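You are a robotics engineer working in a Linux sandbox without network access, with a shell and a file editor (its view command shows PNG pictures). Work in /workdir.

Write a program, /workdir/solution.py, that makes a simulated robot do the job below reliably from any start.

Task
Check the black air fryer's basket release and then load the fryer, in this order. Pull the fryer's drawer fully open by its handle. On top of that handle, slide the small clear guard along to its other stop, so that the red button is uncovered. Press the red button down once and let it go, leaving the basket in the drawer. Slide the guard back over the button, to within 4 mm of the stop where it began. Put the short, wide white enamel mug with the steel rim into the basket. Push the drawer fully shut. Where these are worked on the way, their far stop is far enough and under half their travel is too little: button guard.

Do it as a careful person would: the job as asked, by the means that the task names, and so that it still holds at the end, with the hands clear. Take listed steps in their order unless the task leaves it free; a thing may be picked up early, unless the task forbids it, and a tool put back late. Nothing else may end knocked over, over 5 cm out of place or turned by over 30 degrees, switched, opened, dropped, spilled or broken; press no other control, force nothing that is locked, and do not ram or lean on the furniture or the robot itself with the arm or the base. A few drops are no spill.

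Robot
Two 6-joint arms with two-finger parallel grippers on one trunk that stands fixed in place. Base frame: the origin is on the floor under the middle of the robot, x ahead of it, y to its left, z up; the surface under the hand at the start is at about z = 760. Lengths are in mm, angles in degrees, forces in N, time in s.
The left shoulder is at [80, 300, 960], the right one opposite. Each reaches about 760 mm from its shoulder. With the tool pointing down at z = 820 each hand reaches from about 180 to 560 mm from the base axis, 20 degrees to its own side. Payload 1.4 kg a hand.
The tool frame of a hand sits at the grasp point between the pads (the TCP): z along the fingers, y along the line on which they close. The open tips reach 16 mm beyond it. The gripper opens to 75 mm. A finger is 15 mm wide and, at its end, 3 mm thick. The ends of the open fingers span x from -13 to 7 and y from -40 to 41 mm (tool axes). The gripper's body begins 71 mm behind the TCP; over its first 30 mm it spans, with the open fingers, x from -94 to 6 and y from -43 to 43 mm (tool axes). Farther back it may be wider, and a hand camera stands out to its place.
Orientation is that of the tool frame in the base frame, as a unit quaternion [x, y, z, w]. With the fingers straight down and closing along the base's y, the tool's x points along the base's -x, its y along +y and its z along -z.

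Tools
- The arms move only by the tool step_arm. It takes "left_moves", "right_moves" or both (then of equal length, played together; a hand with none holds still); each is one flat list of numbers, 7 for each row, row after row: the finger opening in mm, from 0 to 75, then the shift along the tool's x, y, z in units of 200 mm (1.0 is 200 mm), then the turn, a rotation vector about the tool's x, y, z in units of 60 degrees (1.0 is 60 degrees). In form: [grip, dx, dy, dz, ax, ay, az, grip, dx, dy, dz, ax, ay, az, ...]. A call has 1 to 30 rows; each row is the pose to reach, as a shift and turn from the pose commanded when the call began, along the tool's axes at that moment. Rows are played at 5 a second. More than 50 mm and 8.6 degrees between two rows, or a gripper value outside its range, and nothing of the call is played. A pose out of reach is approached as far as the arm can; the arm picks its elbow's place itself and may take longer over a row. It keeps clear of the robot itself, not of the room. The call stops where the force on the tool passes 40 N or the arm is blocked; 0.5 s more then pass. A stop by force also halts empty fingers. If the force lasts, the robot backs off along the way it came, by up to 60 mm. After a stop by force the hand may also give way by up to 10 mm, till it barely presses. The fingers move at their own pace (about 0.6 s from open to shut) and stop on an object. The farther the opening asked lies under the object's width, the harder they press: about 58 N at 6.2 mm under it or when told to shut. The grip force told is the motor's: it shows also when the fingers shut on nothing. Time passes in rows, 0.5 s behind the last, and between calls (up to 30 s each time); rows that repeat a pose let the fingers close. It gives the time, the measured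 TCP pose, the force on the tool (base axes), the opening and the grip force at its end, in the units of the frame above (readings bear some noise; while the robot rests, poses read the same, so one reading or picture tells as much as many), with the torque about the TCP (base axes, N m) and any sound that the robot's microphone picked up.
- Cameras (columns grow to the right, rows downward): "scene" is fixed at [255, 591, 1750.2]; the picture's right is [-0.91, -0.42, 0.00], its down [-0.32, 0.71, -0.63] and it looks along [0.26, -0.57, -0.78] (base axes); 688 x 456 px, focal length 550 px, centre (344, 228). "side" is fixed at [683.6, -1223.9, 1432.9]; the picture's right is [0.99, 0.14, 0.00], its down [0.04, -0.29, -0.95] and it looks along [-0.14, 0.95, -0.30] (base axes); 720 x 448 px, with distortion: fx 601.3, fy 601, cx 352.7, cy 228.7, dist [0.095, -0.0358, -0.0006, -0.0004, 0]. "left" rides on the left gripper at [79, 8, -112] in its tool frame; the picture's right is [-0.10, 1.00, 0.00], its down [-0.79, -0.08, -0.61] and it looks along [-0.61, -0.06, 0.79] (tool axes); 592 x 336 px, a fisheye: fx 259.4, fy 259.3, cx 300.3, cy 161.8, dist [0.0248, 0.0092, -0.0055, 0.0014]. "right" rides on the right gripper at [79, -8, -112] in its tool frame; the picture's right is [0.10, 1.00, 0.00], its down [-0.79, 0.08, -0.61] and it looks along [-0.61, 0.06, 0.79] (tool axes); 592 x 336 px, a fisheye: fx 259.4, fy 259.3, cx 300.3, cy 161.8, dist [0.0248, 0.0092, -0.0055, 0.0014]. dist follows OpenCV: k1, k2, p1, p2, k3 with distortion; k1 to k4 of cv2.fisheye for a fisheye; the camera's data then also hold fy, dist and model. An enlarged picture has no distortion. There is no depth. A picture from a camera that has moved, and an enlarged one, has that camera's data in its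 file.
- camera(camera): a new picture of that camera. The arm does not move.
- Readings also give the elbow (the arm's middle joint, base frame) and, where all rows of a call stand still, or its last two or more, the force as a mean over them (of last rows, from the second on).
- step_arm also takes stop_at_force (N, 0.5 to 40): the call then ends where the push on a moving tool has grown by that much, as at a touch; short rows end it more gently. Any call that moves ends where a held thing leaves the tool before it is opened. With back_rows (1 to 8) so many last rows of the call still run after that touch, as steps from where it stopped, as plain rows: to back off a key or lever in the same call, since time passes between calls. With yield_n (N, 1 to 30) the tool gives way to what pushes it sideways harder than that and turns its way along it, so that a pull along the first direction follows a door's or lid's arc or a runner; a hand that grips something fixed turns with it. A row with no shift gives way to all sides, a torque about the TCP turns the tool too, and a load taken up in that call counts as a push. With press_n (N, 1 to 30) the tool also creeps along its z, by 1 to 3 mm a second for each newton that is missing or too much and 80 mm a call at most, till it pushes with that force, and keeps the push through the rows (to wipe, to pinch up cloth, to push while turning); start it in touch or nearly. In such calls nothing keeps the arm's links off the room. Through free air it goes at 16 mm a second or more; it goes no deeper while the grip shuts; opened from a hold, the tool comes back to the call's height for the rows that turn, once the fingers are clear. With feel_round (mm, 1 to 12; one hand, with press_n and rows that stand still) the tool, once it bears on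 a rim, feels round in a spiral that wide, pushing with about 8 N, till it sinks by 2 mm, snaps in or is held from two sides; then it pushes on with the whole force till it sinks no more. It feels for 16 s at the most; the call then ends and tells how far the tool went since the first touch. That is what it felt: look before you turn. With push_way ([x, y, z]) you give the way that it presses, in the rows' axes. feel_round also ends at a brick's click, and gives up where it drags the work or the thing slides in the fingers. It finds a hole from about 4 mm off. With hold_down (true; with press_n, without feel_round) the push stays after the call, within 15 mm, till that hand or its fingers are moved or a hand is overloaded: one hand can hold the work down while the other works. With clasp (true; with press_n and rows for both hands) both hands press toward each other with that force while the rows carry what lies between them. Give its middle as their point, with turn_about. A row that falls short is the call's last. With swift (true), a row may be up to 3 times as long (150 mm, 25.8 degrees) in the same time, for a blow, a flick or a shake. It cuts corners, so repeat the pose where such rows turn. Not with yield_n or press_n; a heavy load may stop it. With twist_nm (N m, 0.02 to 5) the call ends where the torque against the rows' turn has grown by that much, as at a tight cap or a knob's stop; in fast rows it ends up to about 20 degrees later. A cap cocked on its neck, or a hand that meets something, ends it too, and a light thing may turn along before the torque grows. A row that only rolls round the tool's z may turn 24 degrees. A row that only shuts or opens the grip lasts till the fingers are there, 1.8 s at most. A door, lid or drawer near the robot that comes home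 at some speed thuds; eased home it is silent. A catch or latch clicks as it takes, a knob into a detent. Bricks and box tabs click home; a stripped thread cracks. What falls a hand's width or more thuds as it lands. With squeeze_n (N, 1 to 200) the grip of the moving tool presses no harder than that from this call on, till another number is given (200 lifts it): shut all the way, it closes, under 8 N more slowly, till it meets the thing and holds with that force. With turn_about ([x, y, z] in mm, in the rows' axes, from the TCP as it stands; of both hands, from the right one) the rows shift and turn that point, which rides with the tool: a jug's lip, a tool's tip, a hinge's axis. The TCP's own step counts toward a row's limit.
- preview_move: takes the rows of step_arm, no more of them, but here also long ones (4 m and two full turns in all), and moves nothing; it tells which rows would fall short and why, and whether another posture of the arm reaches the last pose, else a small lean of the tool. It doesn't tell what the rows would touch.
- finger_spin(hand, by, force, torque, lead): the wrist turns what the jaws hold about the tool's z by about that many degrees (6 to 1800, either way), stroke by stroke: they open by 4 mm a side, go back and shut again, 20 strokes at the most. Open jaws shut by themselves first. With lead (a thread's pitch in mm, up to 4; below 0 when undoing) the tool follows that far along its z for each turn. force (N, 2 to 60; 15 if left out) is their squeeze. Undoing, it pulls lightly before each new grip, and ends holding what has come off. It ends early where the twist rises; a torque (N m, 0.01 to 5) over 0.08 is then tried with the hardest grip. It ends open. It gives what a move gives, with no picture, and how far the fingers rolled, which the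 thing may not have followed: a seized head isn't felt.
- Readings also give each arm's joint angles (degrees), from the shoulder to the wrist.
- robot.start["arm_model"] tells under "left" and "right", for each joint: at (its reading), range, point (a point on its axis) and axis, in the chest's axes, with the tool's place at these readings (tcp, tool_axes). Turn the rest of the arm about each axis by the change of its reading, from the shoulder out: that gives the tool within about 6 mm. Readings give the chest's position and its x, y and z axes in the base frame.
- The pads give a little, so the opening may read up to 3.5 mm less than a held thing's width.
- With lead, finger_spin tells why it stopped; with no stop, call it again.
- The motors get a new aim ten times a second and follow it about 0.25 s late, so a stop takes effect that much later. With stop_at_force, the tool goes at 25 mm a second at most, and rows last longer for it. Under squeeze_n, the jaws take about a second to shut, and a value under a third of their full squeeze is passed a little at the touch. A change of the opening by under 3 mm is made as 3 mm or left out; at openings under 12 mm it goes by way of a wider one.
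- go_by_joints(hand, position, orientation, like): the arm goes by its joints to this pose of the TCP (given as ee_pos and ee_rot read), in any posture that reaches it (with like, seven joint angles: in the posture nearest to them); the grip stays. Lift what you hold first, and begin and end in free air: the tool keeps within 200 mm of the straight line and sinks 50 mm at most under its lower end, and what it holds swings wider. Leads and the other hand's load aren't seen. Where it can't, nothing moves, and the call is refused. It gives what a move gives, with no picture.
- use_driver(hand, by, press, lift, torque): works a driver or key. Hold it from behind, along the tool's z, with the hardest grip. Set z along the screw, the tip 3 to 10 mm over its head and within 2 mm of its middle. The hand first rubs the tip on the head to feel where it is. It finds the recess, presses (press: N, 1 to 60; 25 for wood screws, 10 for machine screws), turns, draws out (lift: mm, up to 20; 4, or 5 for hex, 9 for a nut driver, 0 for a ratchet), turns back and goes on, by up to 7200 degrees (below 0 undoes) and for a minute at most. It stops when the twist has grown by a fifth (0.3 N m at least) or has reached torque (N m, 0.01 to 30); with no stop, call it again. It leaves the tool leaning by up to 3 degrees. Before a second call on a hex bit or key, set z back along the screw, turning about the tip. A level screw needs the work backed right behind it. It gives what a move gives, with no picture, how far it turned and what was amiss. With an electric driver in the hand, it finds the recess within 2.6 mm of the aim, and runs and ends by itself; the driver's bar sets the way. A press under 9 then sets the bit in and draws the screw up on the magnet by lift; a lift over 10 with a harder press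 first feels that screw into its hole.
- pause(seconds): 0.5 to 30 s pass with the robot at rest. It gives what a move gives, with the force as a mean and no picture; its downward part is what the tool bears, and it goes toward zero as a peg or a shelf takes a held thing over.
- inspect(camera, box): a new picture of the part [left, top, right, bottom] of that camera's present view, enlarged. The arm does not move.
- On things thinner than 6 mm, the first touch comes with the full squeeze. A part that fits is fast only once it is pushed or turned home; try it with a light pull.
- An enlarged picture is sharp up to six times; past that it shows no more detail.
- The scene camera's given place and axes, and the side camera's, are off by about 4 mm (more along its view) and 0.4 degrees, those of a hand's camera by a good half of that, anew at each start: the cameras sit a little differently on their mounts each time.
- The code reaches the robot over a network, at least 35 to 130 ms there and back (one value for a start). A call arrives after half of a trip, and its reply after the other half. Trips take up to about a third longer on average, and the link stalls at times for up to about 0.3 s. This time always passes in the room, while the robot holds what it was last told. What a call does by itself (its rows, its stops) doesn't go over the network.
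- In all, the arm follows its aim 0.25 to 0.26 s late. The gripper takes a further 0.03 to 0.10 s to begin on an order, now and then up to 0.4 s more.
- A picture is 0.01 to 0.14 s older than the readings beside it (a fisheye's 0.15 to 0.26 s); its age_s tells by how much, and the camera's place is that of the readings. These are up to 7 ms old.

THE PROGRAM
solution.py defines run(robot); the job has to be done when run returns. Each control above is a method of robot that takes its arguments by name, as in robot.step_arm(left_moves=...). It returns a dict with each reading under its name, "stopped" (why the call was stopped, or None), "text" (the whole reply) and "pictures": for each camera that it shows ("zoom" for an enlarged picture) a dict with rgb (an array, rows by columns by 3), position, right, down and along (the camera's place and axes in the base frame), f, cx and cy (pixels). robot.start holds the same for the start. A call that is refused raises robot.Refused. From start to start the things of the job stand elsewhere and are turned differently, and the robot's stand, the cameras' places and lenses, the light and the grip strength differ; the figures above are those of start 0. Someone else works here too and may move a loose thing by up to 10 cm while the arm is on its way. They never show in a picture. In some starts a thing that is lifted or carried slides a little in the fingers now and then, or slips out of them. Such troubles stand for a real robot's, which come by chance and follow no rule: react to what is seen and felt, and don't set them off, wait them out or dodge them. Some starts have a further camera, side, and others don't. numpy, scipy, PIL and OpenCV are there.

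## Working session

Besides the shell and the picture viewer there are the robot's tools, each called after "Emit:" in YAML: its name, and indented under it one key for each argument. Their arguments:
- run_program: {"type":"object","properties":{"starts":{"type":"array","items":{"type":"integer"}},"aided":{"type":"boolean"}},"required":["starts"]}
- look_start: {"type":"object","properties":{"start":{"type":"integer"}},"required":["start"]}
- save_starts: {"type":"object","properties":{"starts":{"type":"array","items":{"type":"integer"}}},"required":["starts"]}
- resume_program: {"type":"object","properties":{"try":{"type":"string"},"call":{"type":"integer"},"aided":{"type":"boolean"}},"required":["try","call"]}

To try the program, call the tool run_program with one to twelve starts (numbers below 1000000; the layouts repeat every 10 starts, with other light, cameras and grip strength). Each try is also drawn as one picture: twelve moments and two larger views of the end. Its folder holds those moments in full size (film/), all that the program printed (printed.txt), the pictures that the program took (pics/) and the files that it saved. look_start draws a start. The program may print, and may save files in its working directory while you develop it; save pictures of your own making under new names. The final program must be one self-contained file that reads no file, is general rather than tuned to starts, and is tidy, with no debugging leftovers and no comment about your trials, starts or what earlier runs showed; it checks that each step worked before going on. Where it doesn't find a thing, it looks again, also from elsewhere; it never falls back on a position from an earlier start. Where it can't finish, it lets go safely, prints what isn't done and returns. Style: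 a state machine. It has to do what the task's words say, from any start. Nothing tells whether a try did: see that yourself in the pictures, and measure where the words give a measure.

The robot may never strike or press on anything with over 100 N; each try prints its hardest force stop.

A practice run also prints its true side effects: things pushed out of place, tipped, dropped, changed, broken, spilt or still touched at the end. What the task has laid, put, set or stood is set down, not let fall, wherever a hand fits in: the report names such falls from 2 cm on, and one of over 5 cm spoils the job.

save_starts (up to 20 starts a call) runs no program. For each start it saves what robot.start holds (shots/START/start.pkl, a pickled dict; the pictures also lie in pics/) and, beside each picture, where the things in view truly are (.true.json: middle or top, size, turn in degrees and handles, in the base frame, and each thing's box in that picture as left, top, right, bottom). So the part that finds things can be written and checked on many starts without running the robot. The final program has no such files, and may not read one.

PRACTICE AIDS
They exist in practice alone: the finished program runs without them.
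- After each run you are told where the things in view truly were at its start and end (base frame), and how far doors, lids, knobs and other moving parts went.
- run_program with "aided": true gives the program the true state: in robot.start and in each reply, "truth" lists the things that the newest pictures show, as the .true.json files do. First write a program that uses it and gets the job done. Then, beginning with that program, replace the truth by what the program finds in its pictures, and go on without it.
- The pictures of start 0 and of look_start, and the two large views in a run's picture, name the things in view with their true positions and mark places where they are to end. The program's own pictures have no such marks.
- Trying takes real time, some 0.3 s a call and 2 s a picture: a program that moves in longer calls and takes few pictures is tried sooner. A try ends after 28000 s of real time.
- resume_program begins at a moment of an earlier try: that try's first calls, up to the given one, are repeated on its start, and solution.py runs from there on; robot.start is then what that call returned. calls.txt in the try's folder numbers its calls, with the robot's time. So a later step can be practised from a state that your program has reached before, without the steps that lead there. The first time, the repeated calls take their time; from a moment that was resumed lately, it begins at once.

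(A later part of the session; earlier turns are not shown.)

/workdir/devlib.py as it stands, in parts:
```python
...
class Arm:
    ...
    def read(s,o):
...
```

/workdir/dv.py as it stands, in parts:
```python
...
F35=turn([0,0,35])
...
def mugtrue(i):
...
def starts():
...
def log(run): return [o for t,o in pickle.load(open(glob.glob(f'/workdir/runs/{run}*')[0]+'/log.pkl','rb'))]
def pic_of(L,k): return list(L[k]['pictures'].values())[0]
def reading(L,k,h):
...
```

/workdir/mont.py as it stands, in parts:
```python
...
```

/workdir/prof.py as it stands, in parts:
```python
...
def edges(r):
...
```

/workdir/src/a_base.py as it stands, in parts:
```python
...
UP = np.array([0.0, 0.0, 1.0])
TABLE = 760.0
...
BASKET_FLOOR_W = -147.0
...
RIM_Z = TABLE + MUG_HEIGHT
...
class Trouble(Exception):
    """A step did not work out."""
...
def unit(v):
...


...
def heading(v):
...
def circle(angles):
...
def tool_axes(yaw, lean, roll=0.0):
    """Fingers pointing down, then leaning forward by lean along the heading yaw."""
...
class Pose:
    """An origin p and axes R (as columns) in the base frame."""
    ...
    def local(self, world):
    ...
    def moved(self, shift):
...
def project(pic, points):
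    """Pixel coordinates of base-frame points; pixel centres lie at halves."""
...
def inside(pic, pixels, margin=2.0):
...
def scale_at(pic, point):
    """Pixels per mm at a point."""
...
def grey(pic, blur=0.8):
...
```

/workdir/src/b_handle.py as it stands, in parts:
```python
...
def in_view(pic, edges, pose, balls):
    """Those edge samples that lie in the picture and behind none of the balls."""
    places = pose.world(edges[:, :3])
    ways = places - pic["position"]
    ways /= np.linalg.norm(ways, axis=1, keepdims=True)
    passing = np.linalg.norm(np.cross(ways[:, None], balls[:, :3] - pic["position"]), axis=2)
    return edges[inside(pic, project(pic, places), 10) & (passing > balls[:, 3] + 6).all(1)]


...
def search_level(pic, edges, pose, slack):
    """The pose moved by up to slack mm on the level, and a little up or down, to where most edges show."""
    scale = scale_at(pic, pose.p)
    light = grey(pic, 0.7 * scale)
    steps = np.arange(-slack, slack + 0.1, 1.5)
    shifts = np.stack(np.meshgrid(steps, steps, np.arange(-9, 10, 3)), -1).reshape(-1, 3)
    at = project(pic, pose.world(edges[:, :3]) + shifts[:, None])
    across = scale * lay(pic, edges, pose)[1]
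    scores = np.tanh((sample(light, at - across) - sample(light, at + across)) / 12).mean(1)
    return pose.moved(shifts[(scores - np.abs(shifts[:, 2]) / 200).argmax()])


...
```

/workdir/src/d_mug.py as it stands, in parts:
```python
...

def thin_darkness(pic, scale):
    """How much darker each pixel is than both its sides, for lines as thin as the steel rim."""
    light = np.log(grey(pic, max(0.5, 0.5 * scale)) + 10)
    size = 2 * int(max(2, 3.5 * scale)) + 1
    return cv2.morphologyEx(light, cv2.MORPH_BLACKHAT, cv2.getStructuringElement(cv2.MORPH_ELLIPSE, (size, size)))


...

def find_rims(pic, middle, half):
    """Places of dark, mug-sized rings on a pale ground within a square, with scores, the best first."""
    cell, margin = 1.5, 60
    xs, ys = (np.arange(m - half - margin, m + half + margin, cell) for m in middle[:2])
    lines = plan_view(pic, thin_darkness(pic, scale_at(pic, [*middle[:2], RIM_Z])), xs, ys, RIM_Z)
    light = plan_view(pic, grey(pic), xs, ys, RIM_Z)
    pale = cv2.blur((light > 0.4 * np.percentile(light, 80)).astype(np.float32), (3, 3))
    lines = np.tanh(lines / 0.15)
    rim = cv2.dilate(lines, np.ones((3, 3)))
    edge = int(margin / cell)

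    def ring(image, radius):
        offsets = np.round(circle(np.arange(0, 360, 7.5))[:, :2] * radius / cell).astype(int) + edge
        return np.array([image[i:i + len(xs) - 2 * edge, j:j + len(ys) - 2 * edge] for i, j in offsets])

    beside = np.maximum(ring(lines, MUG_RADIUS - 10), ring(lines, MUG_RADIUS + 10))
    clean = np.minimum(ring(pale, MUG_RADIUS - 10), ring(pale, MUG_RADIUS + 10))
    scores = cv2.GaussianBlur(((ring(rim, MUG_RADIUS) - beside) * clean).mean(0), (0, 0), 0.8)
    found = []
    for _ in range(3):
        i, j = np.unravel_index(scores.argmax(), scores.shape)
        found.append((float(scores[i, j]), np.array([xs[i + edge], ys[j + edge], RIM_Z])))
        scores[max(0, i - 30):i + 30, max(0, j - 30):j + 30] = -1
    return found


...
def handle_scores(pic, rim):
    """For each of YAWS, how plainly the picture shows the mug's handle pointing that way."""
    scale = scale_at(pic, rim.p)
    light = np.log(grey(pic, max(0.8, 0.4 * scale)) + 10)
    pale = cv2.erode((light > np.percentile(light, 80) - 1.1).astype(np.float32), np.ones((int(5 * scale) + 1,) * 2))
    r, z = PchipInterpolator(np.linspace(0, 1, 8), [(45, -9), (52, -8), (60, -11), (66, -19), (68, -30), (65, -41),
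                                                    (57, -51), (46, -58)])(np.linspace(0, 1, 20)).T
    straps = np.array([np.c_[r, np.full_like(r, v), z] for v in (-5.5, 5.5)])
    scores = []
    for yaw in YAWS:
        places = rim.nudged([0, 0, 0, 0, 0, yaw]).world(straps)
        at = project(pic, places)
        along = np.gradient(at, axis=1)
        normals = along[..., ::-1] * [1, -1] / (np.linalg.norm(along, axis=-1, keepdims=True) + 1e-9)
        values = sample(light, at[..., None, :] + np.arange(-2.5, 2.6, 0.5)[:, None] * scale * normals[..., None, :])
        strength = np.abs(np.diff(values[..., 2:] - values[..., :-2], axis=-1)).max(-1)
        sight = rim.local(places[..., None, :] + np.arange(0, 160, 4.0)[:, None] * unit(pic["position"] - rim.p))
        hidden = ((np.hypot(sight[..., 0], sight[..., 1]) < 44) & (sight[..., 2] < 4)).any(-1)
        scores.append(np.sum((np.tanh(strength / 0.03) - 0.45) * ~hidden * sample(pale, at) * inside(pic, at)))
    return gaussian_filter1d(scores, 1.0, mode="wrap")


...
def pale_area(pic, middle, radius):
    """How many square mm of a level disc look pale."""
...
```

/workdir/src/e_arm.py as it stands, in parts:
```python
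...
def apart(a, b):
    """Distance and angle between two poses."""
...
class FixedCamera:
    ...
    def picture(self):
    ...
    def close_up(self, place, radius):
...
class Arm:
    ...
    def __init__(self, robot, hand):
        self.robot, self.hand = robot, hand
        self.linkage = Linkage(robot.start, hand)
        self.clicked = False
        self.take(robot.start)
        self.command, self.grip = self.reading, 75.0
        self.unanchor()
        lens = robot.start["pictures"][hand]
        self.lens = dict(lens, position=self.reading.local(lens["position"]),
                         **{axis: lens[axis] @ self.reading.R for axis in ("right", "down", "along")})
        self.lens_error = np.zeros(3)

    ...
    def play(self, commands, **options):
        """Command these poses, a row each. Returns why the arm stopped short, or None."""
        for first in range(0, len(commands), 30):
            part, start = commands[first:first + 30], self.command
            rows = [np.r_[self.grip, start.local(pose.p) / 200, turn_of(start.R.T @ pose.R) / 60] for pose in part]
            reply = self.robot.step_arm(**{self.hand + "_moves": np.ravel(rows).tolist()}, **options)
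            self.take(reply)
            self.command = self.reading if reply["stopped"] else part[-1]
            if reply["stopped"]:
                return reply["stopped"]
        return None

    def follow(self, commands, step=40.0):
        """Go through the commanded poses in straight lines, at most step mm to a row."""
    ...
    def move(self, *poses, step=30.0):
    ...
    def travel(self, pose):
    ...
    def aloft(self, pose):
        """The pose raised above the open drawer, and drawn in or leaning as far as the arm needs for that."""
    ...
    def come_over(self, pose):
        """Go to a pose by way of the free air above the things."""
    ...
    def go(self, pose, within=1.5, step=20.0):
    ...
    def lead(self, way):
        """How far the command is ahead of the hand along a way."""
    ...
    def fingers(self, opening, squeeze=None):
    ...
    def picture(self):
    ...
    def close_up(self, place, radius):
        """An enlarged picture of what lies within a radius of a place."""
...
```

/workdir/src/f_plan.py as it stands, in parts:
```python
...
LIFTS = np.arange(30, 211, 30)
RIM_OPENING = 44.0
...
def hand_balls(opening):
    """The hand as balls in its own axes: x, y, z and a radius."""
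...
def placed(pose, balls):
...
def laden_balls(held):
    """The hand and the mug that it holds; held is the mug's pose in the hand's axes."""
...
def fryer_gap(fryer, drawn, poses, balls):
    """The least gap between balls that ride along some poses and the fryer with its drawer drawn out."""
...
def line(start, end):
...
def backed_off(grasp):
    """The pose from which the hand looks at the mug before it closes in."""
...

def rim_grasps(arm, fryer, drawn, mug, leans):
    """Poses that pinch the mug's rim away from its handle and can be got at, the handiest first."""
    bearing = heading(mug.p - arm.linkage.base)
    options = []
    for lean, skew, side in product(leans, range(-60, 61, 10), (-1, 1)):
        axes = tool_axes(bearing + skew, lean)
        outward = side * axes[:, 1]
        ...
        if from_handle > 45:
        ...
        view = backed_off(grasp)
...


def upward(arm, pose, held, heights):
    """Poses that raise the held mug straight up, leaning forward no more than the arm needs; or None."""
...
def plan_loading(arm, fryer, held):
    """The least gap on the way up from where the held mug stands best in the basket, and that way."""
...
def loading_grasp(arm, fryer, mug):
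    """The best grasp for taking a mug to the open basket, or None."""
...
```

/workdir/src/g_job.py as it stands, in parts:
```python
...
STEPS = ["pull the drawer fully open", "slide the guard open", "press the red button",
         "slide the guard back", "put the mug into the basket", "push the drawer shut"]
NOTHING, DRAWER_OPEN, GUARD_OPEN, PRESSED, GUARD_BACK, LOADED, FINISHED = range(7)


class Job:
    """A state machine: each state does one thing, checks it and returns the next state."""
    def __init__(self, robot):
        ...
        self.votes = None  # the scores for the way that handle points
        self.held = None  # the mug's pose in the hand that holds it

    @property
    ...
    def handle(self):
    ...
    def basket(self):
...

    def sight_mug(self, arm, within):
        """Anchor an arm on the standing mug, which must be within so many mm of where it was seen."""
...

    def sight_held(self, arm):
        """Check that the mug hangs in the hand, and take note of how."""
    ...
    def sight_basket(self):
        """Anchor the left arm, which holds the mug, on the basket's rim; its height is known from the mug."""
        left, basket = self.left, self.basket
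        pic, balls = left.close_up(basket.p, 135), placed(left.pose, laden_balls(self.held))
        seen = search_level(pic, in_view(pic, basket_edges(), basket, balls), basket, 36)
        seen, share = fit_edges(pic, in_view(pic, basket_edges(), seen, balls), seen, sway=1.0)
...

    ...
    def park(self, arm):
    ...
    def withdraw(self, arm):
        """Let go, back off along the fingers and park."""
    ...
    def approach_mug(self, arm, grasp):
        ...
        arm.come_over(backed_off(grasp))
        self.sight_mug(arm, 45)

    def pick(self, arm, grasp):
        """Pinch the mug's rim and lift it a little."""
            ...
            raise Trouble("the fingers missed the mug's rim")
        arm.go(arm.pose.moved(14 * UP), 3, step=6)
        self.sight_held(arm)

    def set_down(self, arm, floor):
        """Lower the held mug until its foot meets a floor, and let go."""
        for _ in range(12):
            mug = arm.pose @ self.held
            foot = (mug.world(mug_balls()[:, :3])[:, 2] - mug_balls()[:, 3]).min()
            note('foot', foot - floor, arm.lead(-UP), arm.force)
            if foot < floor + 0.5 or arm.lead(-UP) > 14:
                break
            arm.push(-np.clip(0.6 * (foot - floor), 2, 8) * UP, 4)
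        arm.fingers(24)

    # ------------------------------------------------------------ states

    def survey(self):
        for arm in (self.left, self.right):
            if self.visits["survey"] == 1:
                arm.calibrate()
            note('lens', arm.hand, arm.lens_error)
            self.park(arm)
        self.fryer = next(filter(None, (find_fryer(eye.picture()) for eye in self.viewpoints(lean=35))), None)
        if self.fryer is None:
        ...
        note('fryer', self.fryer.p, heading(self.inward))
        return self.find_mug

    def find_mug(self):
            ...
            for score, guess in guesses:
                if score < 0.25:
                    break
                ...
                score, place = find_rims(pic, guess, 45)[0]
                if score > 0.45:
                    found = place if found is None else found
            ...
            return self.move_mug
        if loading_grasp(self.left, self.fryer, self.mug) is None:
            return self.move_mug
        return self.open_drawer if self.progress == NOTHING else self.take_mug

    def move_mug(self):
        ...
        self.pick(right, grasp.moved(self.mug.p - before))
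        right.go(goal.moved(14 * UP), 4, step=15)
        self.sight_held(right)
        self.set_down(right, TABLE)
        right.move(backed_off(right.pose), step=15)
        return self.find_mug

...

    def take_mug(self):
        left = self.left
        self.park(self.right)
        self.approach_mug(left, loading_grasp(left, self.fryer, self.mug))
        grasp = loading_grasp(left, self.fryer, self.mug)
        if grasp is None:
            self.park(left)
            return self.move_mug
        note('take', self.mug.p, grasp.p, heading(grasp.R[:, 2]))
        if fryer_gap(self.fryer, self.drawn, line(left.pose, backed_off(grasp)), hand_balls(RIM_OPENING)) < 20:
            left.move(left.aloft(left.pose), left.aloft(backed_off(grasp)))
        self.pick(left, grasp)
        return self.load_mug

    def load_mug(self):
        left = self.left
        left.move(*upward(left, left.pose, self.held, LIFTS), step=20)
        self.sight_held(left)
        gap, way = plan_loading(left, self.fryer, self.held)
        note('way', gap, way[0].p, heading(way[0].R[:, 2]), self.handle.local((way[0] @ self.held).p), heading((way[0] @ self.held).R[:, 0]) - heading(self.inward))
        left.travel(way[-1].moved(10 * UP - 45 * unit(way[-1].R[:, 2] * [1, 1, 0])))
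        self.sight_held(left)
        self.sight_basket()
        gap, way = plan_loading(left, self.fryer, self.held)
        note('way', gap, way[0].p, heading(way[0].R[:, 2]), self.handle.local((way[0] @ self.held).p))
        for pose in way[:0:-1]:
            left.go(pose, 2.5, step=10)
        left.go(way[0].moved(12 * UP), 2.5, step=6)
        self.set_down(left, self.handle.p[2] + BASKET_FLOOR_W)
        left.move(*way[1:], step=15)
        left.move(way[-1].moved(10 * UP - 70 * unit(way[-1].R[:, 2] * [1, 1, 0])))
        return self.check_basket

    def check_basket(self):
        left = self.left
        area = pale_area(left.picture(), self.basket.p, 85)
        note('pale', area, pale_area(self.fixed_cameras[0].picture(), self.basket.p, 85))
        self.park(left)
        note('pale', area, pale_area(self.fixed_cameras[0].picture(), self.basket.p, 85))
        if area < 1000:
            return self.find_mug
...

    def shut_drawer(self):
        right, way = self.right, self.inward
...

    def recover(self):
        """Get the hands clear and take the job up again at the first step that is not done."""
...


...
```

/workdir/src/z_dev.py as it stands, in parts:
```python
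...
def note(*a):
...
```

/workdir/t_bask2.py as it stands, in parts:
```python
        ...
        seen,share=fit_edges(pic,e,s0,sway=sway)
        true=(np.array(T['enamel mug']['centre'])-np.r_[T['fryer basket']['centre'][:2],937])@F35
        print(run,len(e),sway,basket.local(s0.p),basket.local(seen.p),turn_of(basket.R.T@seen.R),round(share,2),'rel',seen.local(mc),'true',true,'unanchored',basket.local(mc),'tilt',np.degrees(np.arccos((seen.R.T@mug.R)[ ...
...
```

View /workdir/v/a.png

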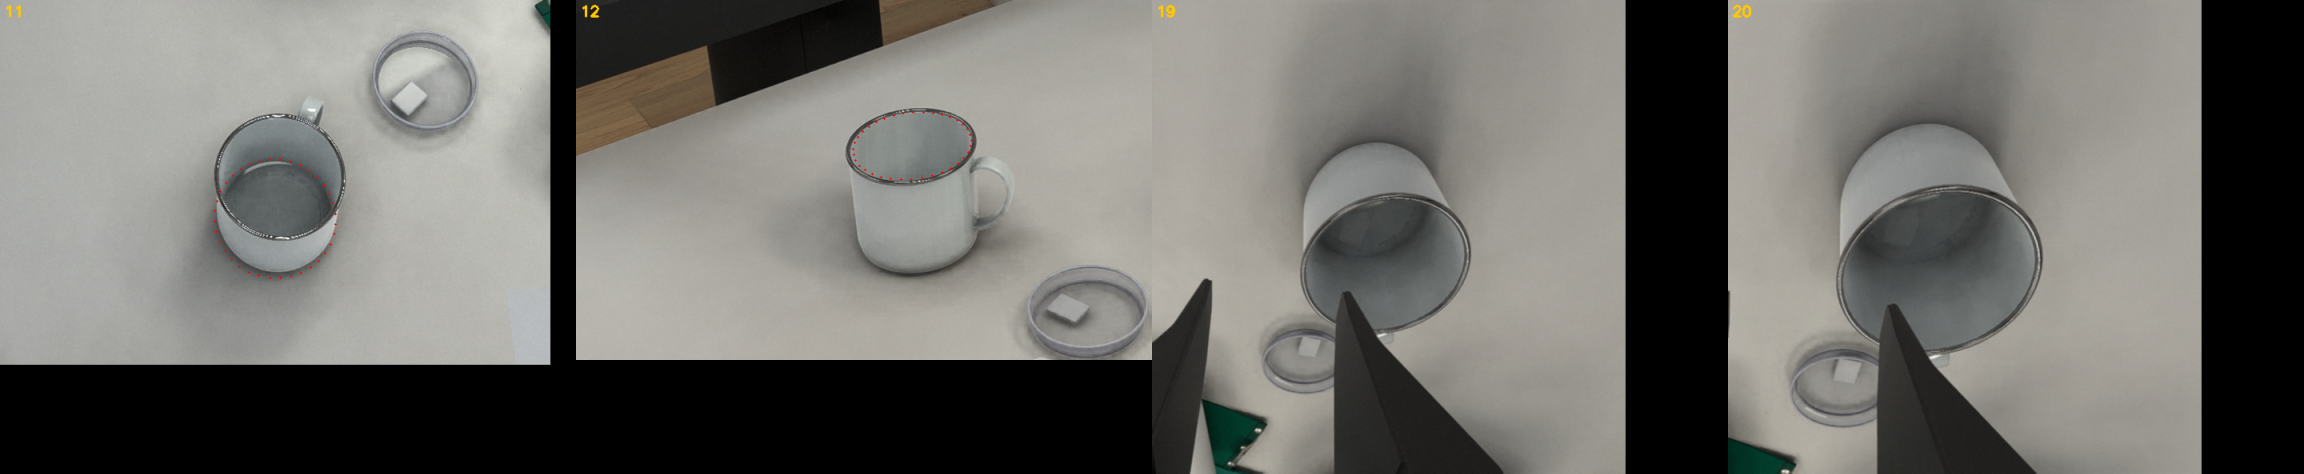

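```bash
cd /workdir && cat > t_x.py <<'E'
from dv import *
import dv
src=open('src/d_mug.py').read()
def variant(sat,top):
    s=src.replace("np.tanh(lines / 0.15)",f"np.tanh(lines / ({sat}))")
    if top: s=s.replace("return cv2.morphologyEx(light, cv2.MORPH_BLACKHAT, cv2.getStructuringElement(cv2.MORPH_ELLIPSE, (size, size)))","k=cv2.getStructuringElement(cv2.MORPH_ELLIPSE, (size, size)); return cv2.morphologyEx(light, cv2.MORPH_CLOSE, k)-cv2.morphologyEx(light, cv2.MORPH_OPEN, k)")
    s=s.replace("scores[max(0, i - 30):i + 30, max(0, j - 30):j + 30] = -1","scores[max(0, i - 8):i + 8, max(0, j - 8):j + 8] = -1")
    g=dict(dv.__dict__); exec(s,g); return g['find_rims']
V=[variant('0.15',0),variant('0.3',0),variant('0.45',0),variant('0.3',1),variant('0.5',1)]
for run in sorted(glob.glob('runs/015*')):
    L=log(run[5:]); T={}
    for k,o in enumerate(L):
        t=o.get('truth') or []
        T.update({x['name']:x for x in (t if isinstance(t,list) else t['things'])})
        if k and o.get('pictures') and 'box' in o['args'] and o['stack'][2] in('find_mug','sight_mug'):
            p=pic_of(L,k); m=T['enamel mug']; tr=np.r_[np.array(m['centre'][:2])-14.5*circle(m['yaw'])[:2],RIM_Z]
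            if o['stack'][2]=='sight_mug': p=dict(p,position=np.array(p['position'])-[0,0,10])
            print(run[5:],k,o['args']['camera'][:3],f'{scale_at(p,tr):.1f}',' | '.join((lambda r:f'{r[0][0]:.2f} {np.linalg.norm(r[0][1]-tr):3.0f} {r[1][0]:.2f}')(f(p,tr,45)) for f in V))
E
python3 t_x.py
```

```text
(no output)
```

```bash
cd /workdir && sed -i "s/o\['stack'\]\[2\]/o['stack'][1]/g" t_x.py && python3 t_x.py
```

```text
015_start1 11 sce 1.9 0.59  28 0.59 | 0.50   4 0.41 | 0.42   4 0.30 | 0.54   3 0.43 | 0.42   3 0.30
015_start1 12 sid 1.8 0.75   9 0.08 | 0.64   8 0.06 | 0.53   8 0.05 | 0.64   8 0.07 | 0.50   8 0.05
015_start1 19 rig 2.3 0.48   8 0.31 | 0.35   8 0.21 | 0.27  10 0.16 | 0.38   8 0.20 | 0.27  10 0.15
015_start1 20 rig 2.8 0.48   8 0.28 | 0.37   8 0.18 | 0.28   9 0.13 | 0.40   9 0.16 | 0.29   9 0.11
015_start1 24 rig 3.8 0.46   5 0.17 | 0.36   5 0.13 | 0.28   6 0.10 | 0.38   5 0.10 | 0.28   5 0.08
015_start1 25 rig 2.6 0.44   5 0.23 | 0.33   5 0.18 | 0.25   5 0.15 | 0.35   5 0.13 | 0.25   7 0.10
015_start1 47 sce 1.9 0.57   3 0.51 | 0.47   5 0.36 | 0.39   5 0.26 | 0.48   3 0.36 | 0.38   3 0.26
015_start1 243 sce 1.9 0.58   3 0.51 | 0.47   5 0.36 | 0.39   5 0.27 | 0.49   3 0.37 | 0.38   3 0.27
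015_start1 249 lef 2.6 0.57  27 0.15 | 0.48  27 0.13 | 0.38  27 0.11 | 0.47  27 0.12 | 0.35  27 0.09
015_start1 250 lef 2.5 0.57  27 0.16 | 0.47  27 0.13 | 0.38  27 0.11 | 0.46  27 0.12 | 0.35  27 0.10
015_start1 255 lef 3.5 0.28  29 0.22 | 0.23  29 0.17 | 0.19  24 0.14 | 0.20  24 0.15 | 0.17  24 0.12
015_start1 256 lef 2.3 0.27  29 0.21 | 0.22  29 0.17 | 0.18  26 0.15 | 0.19  24 0.16 | 0.16  24 0.14
015_start4 11 sce 1.9 0.70   3 0.54 | 0.63   3 0.40 | 0.53   3 0.31 | 0.66   3 0.43 | 0.54   3 0.32
015_start4 18 rig 2.5 0.79  12 0.25 | 0.74  12 0.18 | 0.64  12 0.13 | 0.73  12 0.13 | 0.61  12 0.09
015_start4 19 rig 2.8 0.80  14 0.25 | 0.74  14 0.17 | 0.64  14 0.12 | 0.73  14 0.13 | 0.60  14 0.11
015_start4 23 rig 3.7 0.67  14 0.15 | 0.61  14 0.11 | 0.51  14 0.09 | 0.61  14 0.09 | 0.49  14 0.07
015_start4 24 rig 2.5 0.68  14 0.22 | 0.61  14 0.16 | 0.51  14 0.12 | 0.62  14 0.12 | 0.49  14 0.09
015_start4 43 sce 1.9 0.72   3 0.60 | 0.62   3 0.44 | 0.53   3 0.34 | 0.64   3 0.45 | 0.52   3 0.33
015_start4 44 sid 1.8 0.80  14 0.07 | 0.66  14 0.07 | 0.54  14 0.06 | 0.65  14 0.06 | 0.50  14 0.05
015_start4 48 rig 2.3 0.55   6 0.12 | 0.47   6 0.10 | 0.39   6 0.08 | 0.47   7 0.07 | 0.37   6 0.06
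015_start4 218 sce 1.9 0.72   3 0.59 | 0.63   3 0.44 | 0.53   3 0.34 | 0.64   3 0.45 | 0.52   3 0.33
015_start4 219 sid 1.8 0.71  14 0.05 | 0.58  14 0.06 | 0.48  14 0.05 | 0.56  14 0.05 | 0.44  14 0.05
015_start4 223 rig 2.3 0.57   6 0.13 | 0.49   6 0.09 | 0.40   6 0.07 | 0.49   8 0.08 | 0.38   8 0.07
015_start4 230 lef 2.6 0.66   2 0.21 | 0.56   2 0.16 | 0.46   2 0.14 | 0.56   2 0.16 | 0.43   2 0.13
015_start4 231 lef 2.9 0.68   2 0.22 | 0.58   2 0.17 | 0.48   2 0.13 | 0.56   2 0.14 | 0.44   2 0.12
015_start4 235 lef 3.8 0.52   1 0.12 | 0.44   1 0.14 | 0.36   2 0.13 | 0.42   2 0.11 | 0.33   2 0.11
015_start4 236 lef 2.5 0.53   0 0.16 | 0.45   0 0.16 | 0.36   0 0.15 | 0.43   0 0.15 | 0.33   0 0.14
015_start6 13 sce 1.8 0.67   6 0.16 | 0.59   6 0.12 | 0.50   6 0.09 | 0.63   6 0.10 | 0.50   6 0.08
015_start6 190 sce 1.8 0.67   6 0.14 | 0.59   6 0.10 | 0.49   6 0.08 | 0.63   6 0.09 | 0.50   6 0.06
015_start6 196 lef 2.5 0.49  20 0.26 | 0.40  21 0.30 | 0.32  21 0.26 | 0.40  20 0.25 | 0.30  20 0.21
015_start6 197 lef 3.1 0.45  23 0.32 | 0.37  23 0.31 | 0.30  23 0.28 | 0.36  21 0.26 | 0.28  14 0.23
015_start6 202 lef 3.8 0.30  30 0.24 | 0.24  23 0.23 | 0.22  23 0.18 | 0.22  14 0.20 | 0.19  15 0.15
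015_start6 203 lef 2.6 0.30  32 0.25 | 0.24  23 0.22 | 0.21  23 0.17 | 0.20  14 0.19 | 0.18  14 0.14
```

```bash
cd /workdir && cat > t_x2.py <<'E'
exec(open('t_x.py').read().split('for run in')[0])
V=[V[0],V[3],variant('0.2',1)]
R=[]
for i,s in starts():
    if i%2 and i>20: continue
    for c in ('scene','side'):
        if c in s['pictures']:
            p=s['pictures'][c]; tr=np.r_[mugtrue(i),RIM_Z]; row=[]
            for f in V:
                r=f(p,np.array([370,-130,0.]),400); d=[np.linalg.norm(x[1]-tr) for x in r]
                good=max([x[0] for x,e in zip(r,d) if e<35],default=0); bad=max([x[0] for x,e in zip(r,d) if e>=35],default=0)
                row+=[good,bad,d[0]]
            R.append([c=='side']+row)
R=np.array(R)
for side in (0,1):
    X=R[R[:,0]==side][:,1:].reshape(-1,len(V),3); print('side',side,len(X))
    for j in range(len(V)): print(j,'good pct',np.percentile(X[:,j,0],[0,10,50]),'bad',np.percentile(X[:,j,1],[50,90,100]),'top wrong',(X[:,j,2]>35).sum(),'off>18',(X[:,j,2]>18).sum())
E
python3 t_x2.py
```

```text
side 0 50
0 good pct [0.   0.37 0.5 ] bad [0.31 0.37 0.41] top wrong 4 off>18 6
1 good pct [0.   0.23 0.41] bad [0.21 0.25 0.27] top wrong 5 off>18 7
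2 good pct [0.   0.29 0.47] bad [0.26 0.32 0.36] top wrong 3 off>18 5
side 1 50
0 good pct [0.   0.2  0.52] bad [0.29 0.36 0.4 ] top wrong 10 off>18 12
1 good pct [0.   0.1  0.35] bad [0.18 0.22 0.25] top wrong 10 off>18 11
2 good pct [0.   0.1  0.43] bad [0.25 0.3  0.33] top wrong 10 off>18 11
```

```bash
cd /workdir && python3 - <<'E'
import re
def sub(f,a,b,n=1):
    s=open(f).read(); assert s.count(a)>=1,(f,a); s=s.replace(a,b) if n==0 else s.replace(a,b,n); open(f,'w').write(s)
d='src/d_mug.py'
sub(d,'''def thin_darkness(pic, scale):
    """How much darker each pixel is than both its sides, for lines as thin as the steel rim."""
    light = np.log(grey(pic, max(0.5, 0.5 * scale)) + 10)
    size = 2 * int(max(2, 3.5 * scale)) + 1
    return cv2.morphologyEx(light, cv2.MORPH_BLACKHAT, cv2.getStructuringElement(cv2.MORPH_ELLIPSE, (size, size)))
''','''def thin_lines(pic, scale):
    """How much each pixel stands out from both its sides, for lines as thin as the steel rim."""
    light = np.log(grey(pic, max(0.5, 0.5 * scale)) + 10)
    disc = cv2.getStructuringElement(cv2.MORPH_ELLIPSE, (2 * int(max(2, 3.5 * scale)) + 1,) * 2)
    return cv2.morphologyEx(light, cv2.MORPH_CLOSE, disc) - cv2.morphologyEx(light, cv2.MORPH_OPEN, disc)
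''')
sub(d,'thin_darkness(','thin_lines(')
sub(d,'np.tanh(lines / 0.15)','np.tanh(lines / 0.25)')
sub(d,'Places of dark, mug-sized rings','Places of thin, mug-sized rings')

b='src/b_handle.py'
sub(b,'''    return edges[inside(pic, project(pic, places), 10) & (passing > balls[:, 3] + 6).all(1)]
''','''    shown = inside(pic, project(pic, places), 10) & (passing > balls[:, 3] + 6).all(1)
    if shown.mean() < 0.2:
        raise Trouble("the view is blocked")
    return edges[shown]
''')
sub(b,'np.arange(-9, 10, 3)','np.arange(-15, 16, 3)')

e='src/e_arm.py'
sub(e,'''        self.clicked = False
''','''        self.clicked = False
        self.trail = []  # the poses commanded of late
''')
sub(e,'''            if reply["stopped"]:
                return reply["stopped"]
        return None
''','''            self.trail += part[:1 + np.argmin([apart(pose, self.command)[0] for pose in part])]
            if reply["stopped"]:
                return reply["stopped"]
        return None
''')

g='src/g_job.py'
sub(g,'''        self.held = None  # the mug's pose in the hand that holds it
''','''        self.carrier = None  # the arm that has lifted the mug
        self.held = None  # the mug's pose in that hand
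''')
sub(g,'''        pic, balls = left.close_up(basket.p, 135), placed(left.pose, laden_balls(self.held))
''','''        pic, balls = left.close_up(basket.p, 135), laden_balls(self.held)
        balls = placed(left.pose, balls[balls[:, 2] > -70])
''')
sub(g,'''        self.sight_mug(arm, 45)
''','''        self.sight_mug(arm, 60)
''')
sub(g,'''        arm.go(arm.pose.moved(14 * UP), 3, step=6)
        self.sight_held(arm)
''','''        self.sight_held(arm)
        note('height', (arm.pose @ self.held).p[2] - RIM_Z)
        arm.shift = arm.shift + ((arm.pose @ self.held).p[2] - RIM_Z) * UP
        self.carrier = arm
        arm.go(arm.pose.moved(16 * UP), 3, step=6)
        arm.trail = [arm.command]
''')
sub(g,'''        for _ in range(12):
            mug = arm.pose @ self.held
''','''        self.sight_held(arm)
        least = arm.lead(-UP)
        for _ in range(14):
            mug, least = arm.pose @ self.held, min(least, arm.lead(-UP))
''')
sub(g,"if foot < floor + 0.5 or arm.lead(-UP) > 14:","if foot < floor + 1.5 or arm.lead(-UP) > least + 18:")
sub(g,'''        arm.fingers(24)
''','''        arm.fingers(24)
        self.carrier = None

    def way_in(self):
        """The left hand's poses from the basket's floor upward."""
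        gap, way = plan_loading(self.left, self.fryer, self.held)
        note('way', gap, *([way[0].p, heading(way[0].R[:, 2]), self.handle.local((way[0] @ self.held).p)] if way else []))
        if gap < 4:
            raise Trouble("the mug does not fit into the basket as it is held")
        return way
''')
sub(g,'''        self.sight_held(right)
        self.set_down(right, TABLE)
''','''        self.set_down(right, TABLE)
''')
sub(g,'''        right.go(goal.moved(14 * UP), 4, step=15)
''','''        self.sight_held(right)
        right.go(goal.moved(16 * UP), 4, step=15)
''')
s=open(g).read()
i,j=s.index('    def take_mug(self):'),s.index('    def shut_drawer(self):')
s=s[:i]+'''    def take_mug(self):
        left = self.left
        self.park(self.right)
        self.approach_mug(left, self.grasp)
        grasp = loading_grasp(left, self.fryer, self.mug)
        if grasp is None:
            self.park(left)
            return self.move_mug
        note('take', self.mug.p, grasp.p, heading(grasp.R[:, 2]))
        if fryer_gap(self.fryer, self.drawn, line(left.pose, backed_off(grasp)), hand_balls(RIM_OPENING)) < 20:
            left.move(left.aloft(left.pose), left.aloft(backed_off(grasp)))
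        self.pick(left, grasp)
        return self.load_mug

    def load_mug(self):
        left = self.left
        self.sight_held(left)
        lifted = upward(left, left.pose, self.held, LIFTS - 16)
        if lifted is None:
            raise Trouble("the mug cannot be lifted as it is held")
        left.move(*lifted, step=20)
        self.sight_held(left)
        left.travel(short_of(self.way_in()[-1], 55))
        self.sight_held(left)
        self.sight_basket()
        way = self.way_in()
        for pose in way[:0:-1]:
            left.go(pose, 2.5, step=10)
        self.set_down(left, self.handle.p[2] + BASKET_FLOOR_W)
        left.move(*way[1:], step=15)
        return self.check_basket

    def check_basket(self):
        """Look whether the mug is in the basket."""
        left = self.left
        bearing = heading(self.basket.p - left.linkage.base)
        left.come_over(left.aloft(Pose(self.basket.p - 60 * circle(bearing), tool_axes(bearing, 30))))
        area = pale_area(left.picture(), self.basket.p, 85)
        note('pale', area)
        self.park(left)
        if area < 1000:
            return self.find_mug
        self.progress = LOADED
        return self.shut_drawer

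'''+s[j:]
i,j=s.index('    def recover(self):'),len(s)
s=s[:i]+'''    def put_back(self):
        """Carry the held mug back the way it came and stand it on the table."""
        arm = self.carrier
        arm.follow(arm.trail[::-1])
        self.set_down(arm, TABLE)
        return self.recover

    def recover(self):
        """Get the hands clear and take the job up again at the first step that is not done."""
        if self.carrier and self.carrier.width > 1.0 and self.visits["put_back"] < PATIENCE:
            return self.put_back
        self.carrier = None
        self.withdraw(self.right)
        self.withdraw(self.left)
        if self.progress == NOTHING and self.drawn < 5:
            self.drawn = 0.0
            return self.survey
        return [self.open_drawer, self.open_guard, self.hold_handle, self.hold_handle,
                self.check_basket, self.shut_drawer, None][self.progress]


def run(robot):
    job = Job(robot)
    state, given_up = job.survey, False
    while state and job.visits["recover"] < 3 * PATIENCE:
        name = state.__name__
        job.visits[name] += 1
        if state not in (job.recover, job.put_back):
            if given_up:
                break
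            if job.visits[name] > (3 if state in (job.find_mug, job.check_basket) else 1) * PATIENCE:
                state, given_up = job.recover, True
                continue
        note('==', name)
        try:
            state = state()
        except (Trouble, robot.Refused) as trouble:
            print(f"{name}: {trouble}")
            note('TROUBLE', trouble)
            state = job.recover
    if job.progress < FINISHED:
        print("Not done: " + "; ".join(STEPS[job.progress:]))
'''
open(g,'w').write(s)
sub(g,'''NOTHING, DRAWER_OPEN, GUARD_OPEN, PRESSED, GUARD_BACK, LOADED, FINISHED = range(7)
''','''NOTHING, DRAWER_OPEN, GUARD_OPEN, PRESSED, GUARD_BACK, LOADED, FINISHED = range(7)
PATIENCE = 5  # how often a state is tried
''')
sub(g,'''        if loading_grasp(self.left, self.fryer, self.mug) is None:
            return self.move_mug
''','''        self.grasp = loading_grasp(self.left, self.fryer, self.mug)
        if self.grasp is None:
            return self.move_mug
''')
sub(g,'''        self.carrier = None  # the arm''','''        self.grasp = None  # where the left hand is to take it
        self.carrier = None  # the arm''')
sub(g,"if score < 0.25:","if score < 0.18:")
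sub(g,"if score > 0.45:","if score > 0.36:")
f='src/f_plan.py'
sub(f,'''def rim_grasps(''','''def short_of(pose, distance):
    """A pose a little higher, and drawn back on the level."""
    return pose.moved(10 * UP - distance * unit(pose.R[:, 2] * [1, 1, 0]))


def rim_grasps(''')
E
cat > t_crack.py <<'E'
from dv import *
import sys
for run in sorted(glob.glob('runs/'+sys.argv[1]+'*')):
    L=log(run[5:]); way=-F35[:,0]; cmd=None; row=[]
    for k,o in enumerate(L):
        if k and 'open_drawer' in o['stack'] and 'drag' in o['stack'] and len(row)<10:
            t=o.get('truth') or []; T={x['name']:x for x in (t if isinstance(t,list) else t['things'])}
            row.append(f"{-np.array(o['right_ft_force'])@way:.0f}/{T.get('air fryer drawer',{}).get('now')}")
    print(run[5:],' '.join(row))
E
python3 t_crack.py 01; ./build.sh
```

```text
010_start6 
011_start6 
011_start8 
012_start6 2/0.0 8/0.0 10/0.3 10/0.6 17/0.9 14/4.0 7/10.0 12/13.1 7/16.2 9/47.1
013_start6 6/0.1 9/0.1 10/0.3 14/0.5 20/1.1 11/5.1 8/9.4 9/13.4 12/16.9 8/46.7
014_start6 7/0.1 8/0.1 10/0.3 13/0.7 15/1.1 15/4.3 6/10.0 12/13.6 8/16.2 9/47.4
015_start1 6/0.0 11/0.2 13/0.5 17/0.9 19/2.0 13/5.8 9/9.8 9/13.5 9/16.8 9/48.0
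015_start4 6/0.0 7/0.0 12/0.4 14/0.6 17/1.1 12/4.6 8/11.0 3/14.8 8/17.3 7/48.0
015_start6 3/0.1 8/0.1 10/0.4 12/0.7 15/1.1 13/5.3 7/10.3 8/13.9 8/17.4 12/47.1
```

Emit:
run_program:
  starts: [100,102,105,107]
  aided: true

```text
start 100: the program ran to its end; ended at 305 s after 277 calls; force stops 0; side effects: none; picture: runs/016_start100/film.png
truly, at the start (base frame, mm): air fryer drawer middle [696.0, 115.0, 864.0], slid to 0.0 (shut 0.0, open 235.0); button guard middle [628.0, 68.0, 956.0], slid to 0.0 (shut 0.0, open 22.0); basket release button middle [629.0, 69.0, 950.0], slid to -0.0 (shut 0.0, open 5.0); enamel mug middle [286.0, -230.0, 799.0], turned -27.0 degrees; butcher paper sheet middle [590.0, -416.0, 760.0], its own corners [[572.0, -267.0, 760.0], [470.0, -506.0, 761.0], [609.0, -565.0, 761.0], [710.0, -326.0, 760.0]], 100% lying open; tape dispenser middle [634.0, 388.0, 801.0], turned 43.0 degrees; narrow heat tape roll middle [645.0, 403.0, 824.0], turned 43.0 degrees; tape drum middle [647.0, 400.0, 825.0], turned to -0.0 degrees (shut 0.0, open 360.0); tumbler lid middle [592.0, -112.0, 768.0], turned -70.0 degrees; oven glove middle [342.0, 571.0, 774.0], turned -86.0 degrees; seam tape middle [725.0, -235.0, 806.0], turned -55.0 degrees; steel tumbler middle [739.0, -181.0, 802.0], turned -63.0 degrees; tumbler transfer paper middle [745.0, -183.0, 806.0], its own corners [[684.0, -233.0, 838.0], [700.0, -251.0, 806.0], [831.0, -178.0, 812.0], [813.0, -156.0, 839.0]], 30% lying open; air fryer timer dial middle [683.0, 106.0, 1045.0], turned to 0.0 degrees (shut 0.0, open 300.0); fryer basket middle [760.0, 160.0, 866.0], turned -145.0 degrees; green silicone wrap hook bar middle [775.0, -316.0, 764.0], turned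 95.0 degrees
truly, at the end (base frame, mm): air fryer drawer middle [696.0, 115.0, 864.0], slid to 0.0 (shut 0.0, open 235.0); button guard middle [628.0, 68.0, 956.0], slid to 0.0 (shut 0.0, open 22.0); basket release button middle [629.0, 69.0, 950.0], slid to -0.0 (shut 0.0, open 5.0); enamel mug middle [742.0, 171.0, 847.0], turned -18.0 degrees; air fryer basket top [760.0, 163.0, 807.0], turned -147.0 degrees; oven glove middle [342.0, 571.0, 774.0], turned -86.0 degrees; narrow heat tape roll middle [645.0, 403.0, 824.0], turned 43.0 degrees; tape drum middle [647.0, 400.0, 825.0], turned to -0.0 degrees (shut 0.0, open 360.0); tape dispenser middle [634.0, 388.0, 801.0], turned 43.0 degrees; air fryer timer dial middle [683.0, 106.0, 1045.0], turned to 0.0 degrees (shut 0.0, open 300.0); basket catch middle [669.0, 97.0, 941.0], slid to -0.0 (shut 0.0, open 12.0); butcher paper sheet middle [590.0, -416.0, 760.0], its own corners [[572.0, -267.0, 760.0], [470.0, -506.0, 761.0], [609.0, -565.0, 761.0], [710.0, -326.0, 760.0]], 100% lying open; air fryer temperature dial middle [727.0, 135.0, 1066.0], turned to 0.0 degrees (shut 0.0, open 240.0)
truly, parts that move: air fryer drawer slides from 0 (shut) to 235 (open) mm: 0 at the start, 0 to 235 on the way, 0 at the end; button guard slides from 0 (shut) to 22 (open) mm: 0 at the start, 0 to 22 on the way, 0 at the end; basket release button slides from 0 (shut) to 5 (open) mm: -0 at the start, -0 to 4.8 on the way, -0 at the end; tape drum turns from 0 (shut) to 360 (open) degrees: -0 at the start, -0 to -0 on the way, -0 at the end; air fryer timer dial turns from 0 (shut) to 300 (open) degrees: 0 at the start, 0 to 0 on the way, 0 at the end; air fryer temperature dial turns from 0 (shut) to 240 (open)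 degrees: 0 at the start, 0 to 0 on the way, 0 at the end; green silicone wrap hasp turns from 0 (shut) to -80 (open) degrees: 128 at the start, 128 to 128 on the way, 128 at the end; basket catch slides from 0 (shut) to 12 (open) mm: -0 at the start, -0 to 12 on the way, -0 at the end

start 102: the program ran to its end; ended at 350 s after 291 calls; force stops 0; side effects: none; picture: runs/016_start102/film.png
truly, at the start (base frame, mm): air fryer drawer middle [696.0, 215.0, 864.0], slid to 0.0 (shut 0.0, open 235.0); button guard middle [628.0, 168.0, 956.0], slid to 0.0 (shut 0.0, open 22.0); basket release button middle [629.0, 169.0, 950.0], slid to -0.0 (shut 0.0, open 5.0); enamel mug middle [281.0, -230.0, 799.0], turned -98.0 degrees; butcher paper sheet middle [590.0, -316.0, 760.0], its own corners [[572.0, -167.0, 760.0], [470.0, -406.0, 761.0], [609.0, -465.0, 761.0], [710.0, -226.0, 760.0]], 100% lying open; tape dispenser middle [634.0, 488.0, 801.0], turned 43.0 degrees; tape drum middle [647.0, 500.0, 825.0], turned to -0.0 degrees (shut 0.0, open 360.0); narrow heat tape roll middle [645.0, 503.0, 824.0], turned 43.0 degrees; air fryer timer dial middle [683.0, 206.0, 1045.0], turned to 0.0 degrees (shut 0.0, open 300.0); tumbler lid middle [592.0, -12.0, 768.0], turned -70.0 degrees; trivet middle [630.0, -570.0, 769.0], turned -85.0 degrees; seam tape middle [725.0, -135.0, 806.0], turned -55.0 degrees; air fryer middle [763.0, 262.0, 912.0], turned -145.0 degrees; air fryer temperature dial middle [727.0, 235.0, 1066.0], turned to 0.0 degrees (shut 0.0, open 240.0); oven glove middle [342.0, 671.0, 774.0], turned -86.0 degrees; steel tumbler middle [739.0, -81.0, 802.0], turned -63.0 degrees
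truly, at the end (base frame, mm): air fryer drawer middle [696.0, 215.0, 864.0], slid to 0.0 (shut 0.0, open 235.0); button guard middle [628.0, 168.0, 956.0], slid to 0.0 (shut 0.0, open 22.0); basket release button middle [629.0, 168.0, 950.0], slid to -0.0 (shut 0.0, open 5.0); enamel mug middle [739.0, 270.0, 847.0], turned -57.0 degrees; air fryer basket top [760.0, 263.0, 807.0], turned -146.0 degrees; air fryer timer dial middle [683.0, 206.0, 1045.0], turned to 0.0 degrees (shut 0.0, open 300.0); basket catch middle [670.0, 197.0, 941.0], slid to -0.0 (shut 0.0, open 12.0); air fryer temperature dial middle [727.0, 235.0, 1066.0], turned to 0.0 degrees (shut 0.0, open 240.0); tape drum middle [647.0, 500.0, 825.0], turned to -0.0 degrees (shut 0.0, open 360.0); narrow heat tape roll middle [645.0, 503.0, 824.0], turned 43.0 degrees; tape dispenser middle [634.0, 488.0, 801.0], turned 43.0 degrees; oven glove middle [342.0, 671.0, 774.0], turned -86.0 degrees
truly, parts that move: air fryer drawer slides from 0 (shut) to 235 (open) mm: 0 at the start, 0 to 235 on the way, 0 at the end; button guard slides from 0 (shut) to 22 (open) mm: 0 at the start, 0 to 22 on the way, 0 at the end; basket release button slides from 0 (shut) to 5 (open) mm: -0 at the start, -0 to 5 on the way, -0 at the end; tape drum turns from 0 (shut) to 360 (open) degrees: -0 at the start, -0 to -0 on the way, -0 at the end; air fryer timer dial turns from 0 (shut) to 300 (open) degrees: 0 at the start, 0 to 0 on the way, 0 at the end; air fryer temperature dial turns from 0 (shut) to 240 (open) degrees: 0 at the start, 0 to 0 on the way, 0 at the end; green silicone wrap hasp turns from 0 (shut) to -80 (open) degrees: 128 at the start, 128 to 128 on the way, 128 at the end; basket catch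 slides from 0 (shut) to 12 (open) mm: -0 at the start, -0 to 12.5 on the way, -0 at the end

start 105: the program ran to its end; ended at 342 s after 303 calls; force stops 0; side effects: none; picture: runs/016_start105/film.png
truly, at the start (base frame, mm): air fryer drawer middle [646.0, 115.0, 864.0], slid to 0.0 (shut 0.0, open 235.0); button guard middle [578.0, 68.0, 956.0], slid to 0.0 (shut 0.0, open 22.0); basket release button middle [579.0, 69.0, 950.0], slid to -0.0 (shut 0.0, open 5.0); enamel mug middle [380.0, -175.0, 799.0], turned 117.0 degrees; butcher paper sheet middle [540.0, -416.0, 760.0], its own corners [[522.0, -267.0, 760.0], [420.0, -506.0, 761.0], [559.0, -565.0, 761.0], [660.0, -326.0, 760.0]], 100% lying open; tape dispenser middle [584.0, 388.0, 801.0], turned 43.0 degrees; narrow heat tape roll middle [595.0, 403.0, 824.0], turned 43.0 degrees; tape drum middle [597.0, 400.0, 825.0], turned to -0.0 degrees (shut 0.0, open 360.0); tumbler lid middle [542.0, -112.0, 768.0], turned -70.0 degrees; seam tape middle [675.0, -235.0, 806.0], turned -55.0 degrees; steel tumbler middle [689.0, -181.0, 802.0], turned -63.0 degrees; oven glove middle [292.0, 571.0, 774.0], turned -86.0 degrees; tumbler transfer paper middle [695.0, -183.0, 806.0], its own corners [[634.0, -233.0, 838.0], [650.0, -251.0, 806.0], [781.0, -178.0, 812.0], [763.0, -156.0, 839.0]], 30% lying open; fryer basket middle [710.0, 160.0, 866.0], turned -145.0 degrees; air fryer timer dial middle [633.0, 106.0, 1045.0], turned to 0.0 degrees (shut 0.0, open 300.0); green silicone wrap hook bar middle [725.0, -316.0, 764.0], turned 95.0 degrees
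truly, at the end (base frame, mm): air fryer drawer middle [646.0, 115.0, 864.0], slid to 0.0 (shut 0.0, open 235.0); button guard middle [578.0, 68.0, 956.0], slid to 0.0 (shut 0.0, open 22.0); basket release button middle [579.0, 68.0, 950.0], slid to -0.0 (shut 0.0, open 5.0); enamel mug middle [709.0, 178.0, 847.0], turned 122.0 degrees; air fryer basket top [710.0, 160.0, 807.0], turned -145.0 degrees; narrow heat tape roll middle [595.0, 403.0, 824.0], turned 43.0 degrees; tape drum middle [597.0, 400.0, 825.0], turned to -0.0 degrees (shut 0.0, open 360.0); oven glove middle [292.0, 571.0, 774.0], turned -86.0 degrees; tape dispenser middle [584.0, 388.0, 801.0], turned 43.0 degrees; air fryer timer dial middle [633.0, 106.0, 1045.0], turned to 0.0 degrees (shut 0.0, open 300.0); basket catch middle [619.0, 97.0, 941.0], slid to -0.0 (shut 0.0, open 12.0); butcher paper sheet middle [540.0, -416.0, 760.0], its own corners [[522.0, -267.0, 760.0], [420.0, -506.0, 761.0], [559.0, -565.0, 761.0], [660.0, -326.0, 760.0]], 100% lying open; air fryer temperature dial middle [677.0, 135.0, 1066.0], turned to 0.0 degrees (shut 0.0, open 240.0); air fryer middle [712.0, 162.0, 912.0], turned -145.0 degrees
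truly, parts that move: air fryer drawer slides from 0 (shut) to 235 (open) mm: 0 at the start, 0 to 235 on the way, 0 at the end; button guard slides from 0 (shut) to 22 (open) mm: 0 at the start, 0 to 22 on the way, 0 at the end; basket release button slides from 0 (shut) to 5 (open) mm: -0 at the start, -0 to 4.4 on the way, -0 at the end; tape drum turns from 0 (shut) to 360 (open) degrees: -0 at the start, -0 to -0 on the way, -0 at the end; air fryer timer dial turns from 0 (shut) to 300 (open) degrees: 0 at the start, 0 to 0 on the way, 0 at the end; air fryer temperature dial turns from 0 (shut) to 240 (open) degrees: 0 at the start, 0 to 0 on the way, 0 at the end; green silicone wrap hasp turns from 0 (shut) to -80 (open) degrees: 128 at the start, 128 to 128 on the way, 128 at the end; basket catch slides from 0 (shut) to 12 (open) mm: -0 at the start, -0 to 11.1 on the way, -0 at the end

start 107: the program ran to its end; ended at 366 s after 316 calls; force stops 0; side effects: none; picture: runs/016_start107/film.png
truly, at the start (base frame, mm): air fryer drawer middle [696.0, 165.0, 864.0], slid to 0.0 (shut 0.0, open 235.0); button guard middle [628.0, 118.0, 956.0], slid to 0.0 (shut 0.0, open 22.0); basket release button middle [629.0, 119.0, 950.0], slid to -0.0 (shut 0.0, open 5.0); enamel mug middle [409.0, -181.0, 799.0], turned -108.0 degrees; butcher paper sheet middle [590.0, -366.0, 760.0], its own corners [[572.0, -217.0, 760.0], [470.0, -456.0, 761.0], [609.0, -515.0, 761.0], [710.0, -276.0, 760.0]], 100% lying open; tape dispenser middle [634.0, 438.0, 801.0], turned 43.0 degrees; narrow heat tape roll middle [645.0, 453.0, 824.0], turned 43.0 degrees; tape drum middle [647.0, 450.0, 825.0], turned to -0.0 degrees (shut 0.0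, open 360.0); tumbler lid middle [592.0, -62.0, 768.0], turned -70.0 degrees; oven glove middle [342.0, 621.0, 774.0], turned -86.0 degrees; seam tape middle [725.0, -185.0, 806.0], turned -55.0 degrees; air fryer timer dial middle [683.0, 156.0, 1045.0], turned to 0.0 degrees (shut 0.0, open 300.0); steel tumbler middle [739.0, -131.0, 802.0], turned -63.0 degrees; air fryer middle [763.0, 212.0, 912.0], turned -145.0 degrees; air fryer temperature dial middle [727.0, 185.0, 1066.0], turned to 0.0 degrees (shut 0.0, open 240.0); tumbler transfer paper middle [745.0, -133.0, 806.0], its own corners [[684.0, -183.0, 838.0], [700.0, -201.0, 806.0], [831.0, -128.0, 812.0], [813.0, -106.0, 839.0]], 30% lying open
truly, at the end (base frame, mm): air fryer drawer middle [696.0, 165.0, 864.0], slid to 0.0 (shut 0.0, open 235.0); button guard middle [628.0, 117.0, 956.0], slid to 0.0 (shut 0.0, open 22.0); basket release button middle [629.0, 118.0, 950.0], slid to -0.0 (shut 0.0, open 5.0); enamel mug middle [767.0, 230.0, 847.0], turned -58.0 degrees; air fryer basket top [760.0, 210.0, 807.0], turned -145.0 degrees; oven glove middle [342.0, 621.0, 774.0], turned -86.0 degrees; narrow heat tape roll middle [645.0, 453.0, 824.0], turned 43.0 degrees; tape drum middle [647.0, 450.0, 825.0], turned to -0.0 degrees (shut 0.0, open 360.0); air fryer timer dial middle [683.0, 156.0, 1045.0], turned to 0.0 degrees (shut 0.0, open 300.0); basket catch middle [669.0, 147.0, 941.0], slid to -0.0 (shut 0.0, open 12.0); tape dispenser middle [634.0, 438.0, 801.0], turned 43.0 degrees; air fryer temperature dial middle [727.0, 185.0, 1066.0], turned to 0.0 degrees (shut 0.0, open 240.0)
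truly, parts that move: air fryer drawer slides from 0 (shut) to 235 (open) mm: 0 at the start, 0 to 235 on the way, 0 at the end; button guard slides from 0 (shut) to 22 (open) mm: 0 at the start, 0 to 22 on the way, 0 at the end; basket release button slides from 0 (shut) to 5 (open) mm: -0 at the start, -0 to 5 on the way, -0 at the end; tape drum turns from 0 (shut) to 360 (open) degrees: -0 at the start, -0 to -0 on the way, -0 at the end; air fryer timer dial turns from 0 (shut) to 300 (open) degrees: 0 at the start, 0 to 0 on the way, 0 at the end; air fryer temperature dial turns from 0 (shut) to 240 (open) degrees: 0 at the start, 0 to 0 on the way, 0 at the end; green silicone wrap hasp turns from 0 (shut) to -80 (open) degrees: 128 at the start, 128 to 128 on the way, 128 at the end; basket catch slides from 0 (shut) to 12 (open) mm: -0 at the start, -0 to 12.5 on the way, -0 at the end
```

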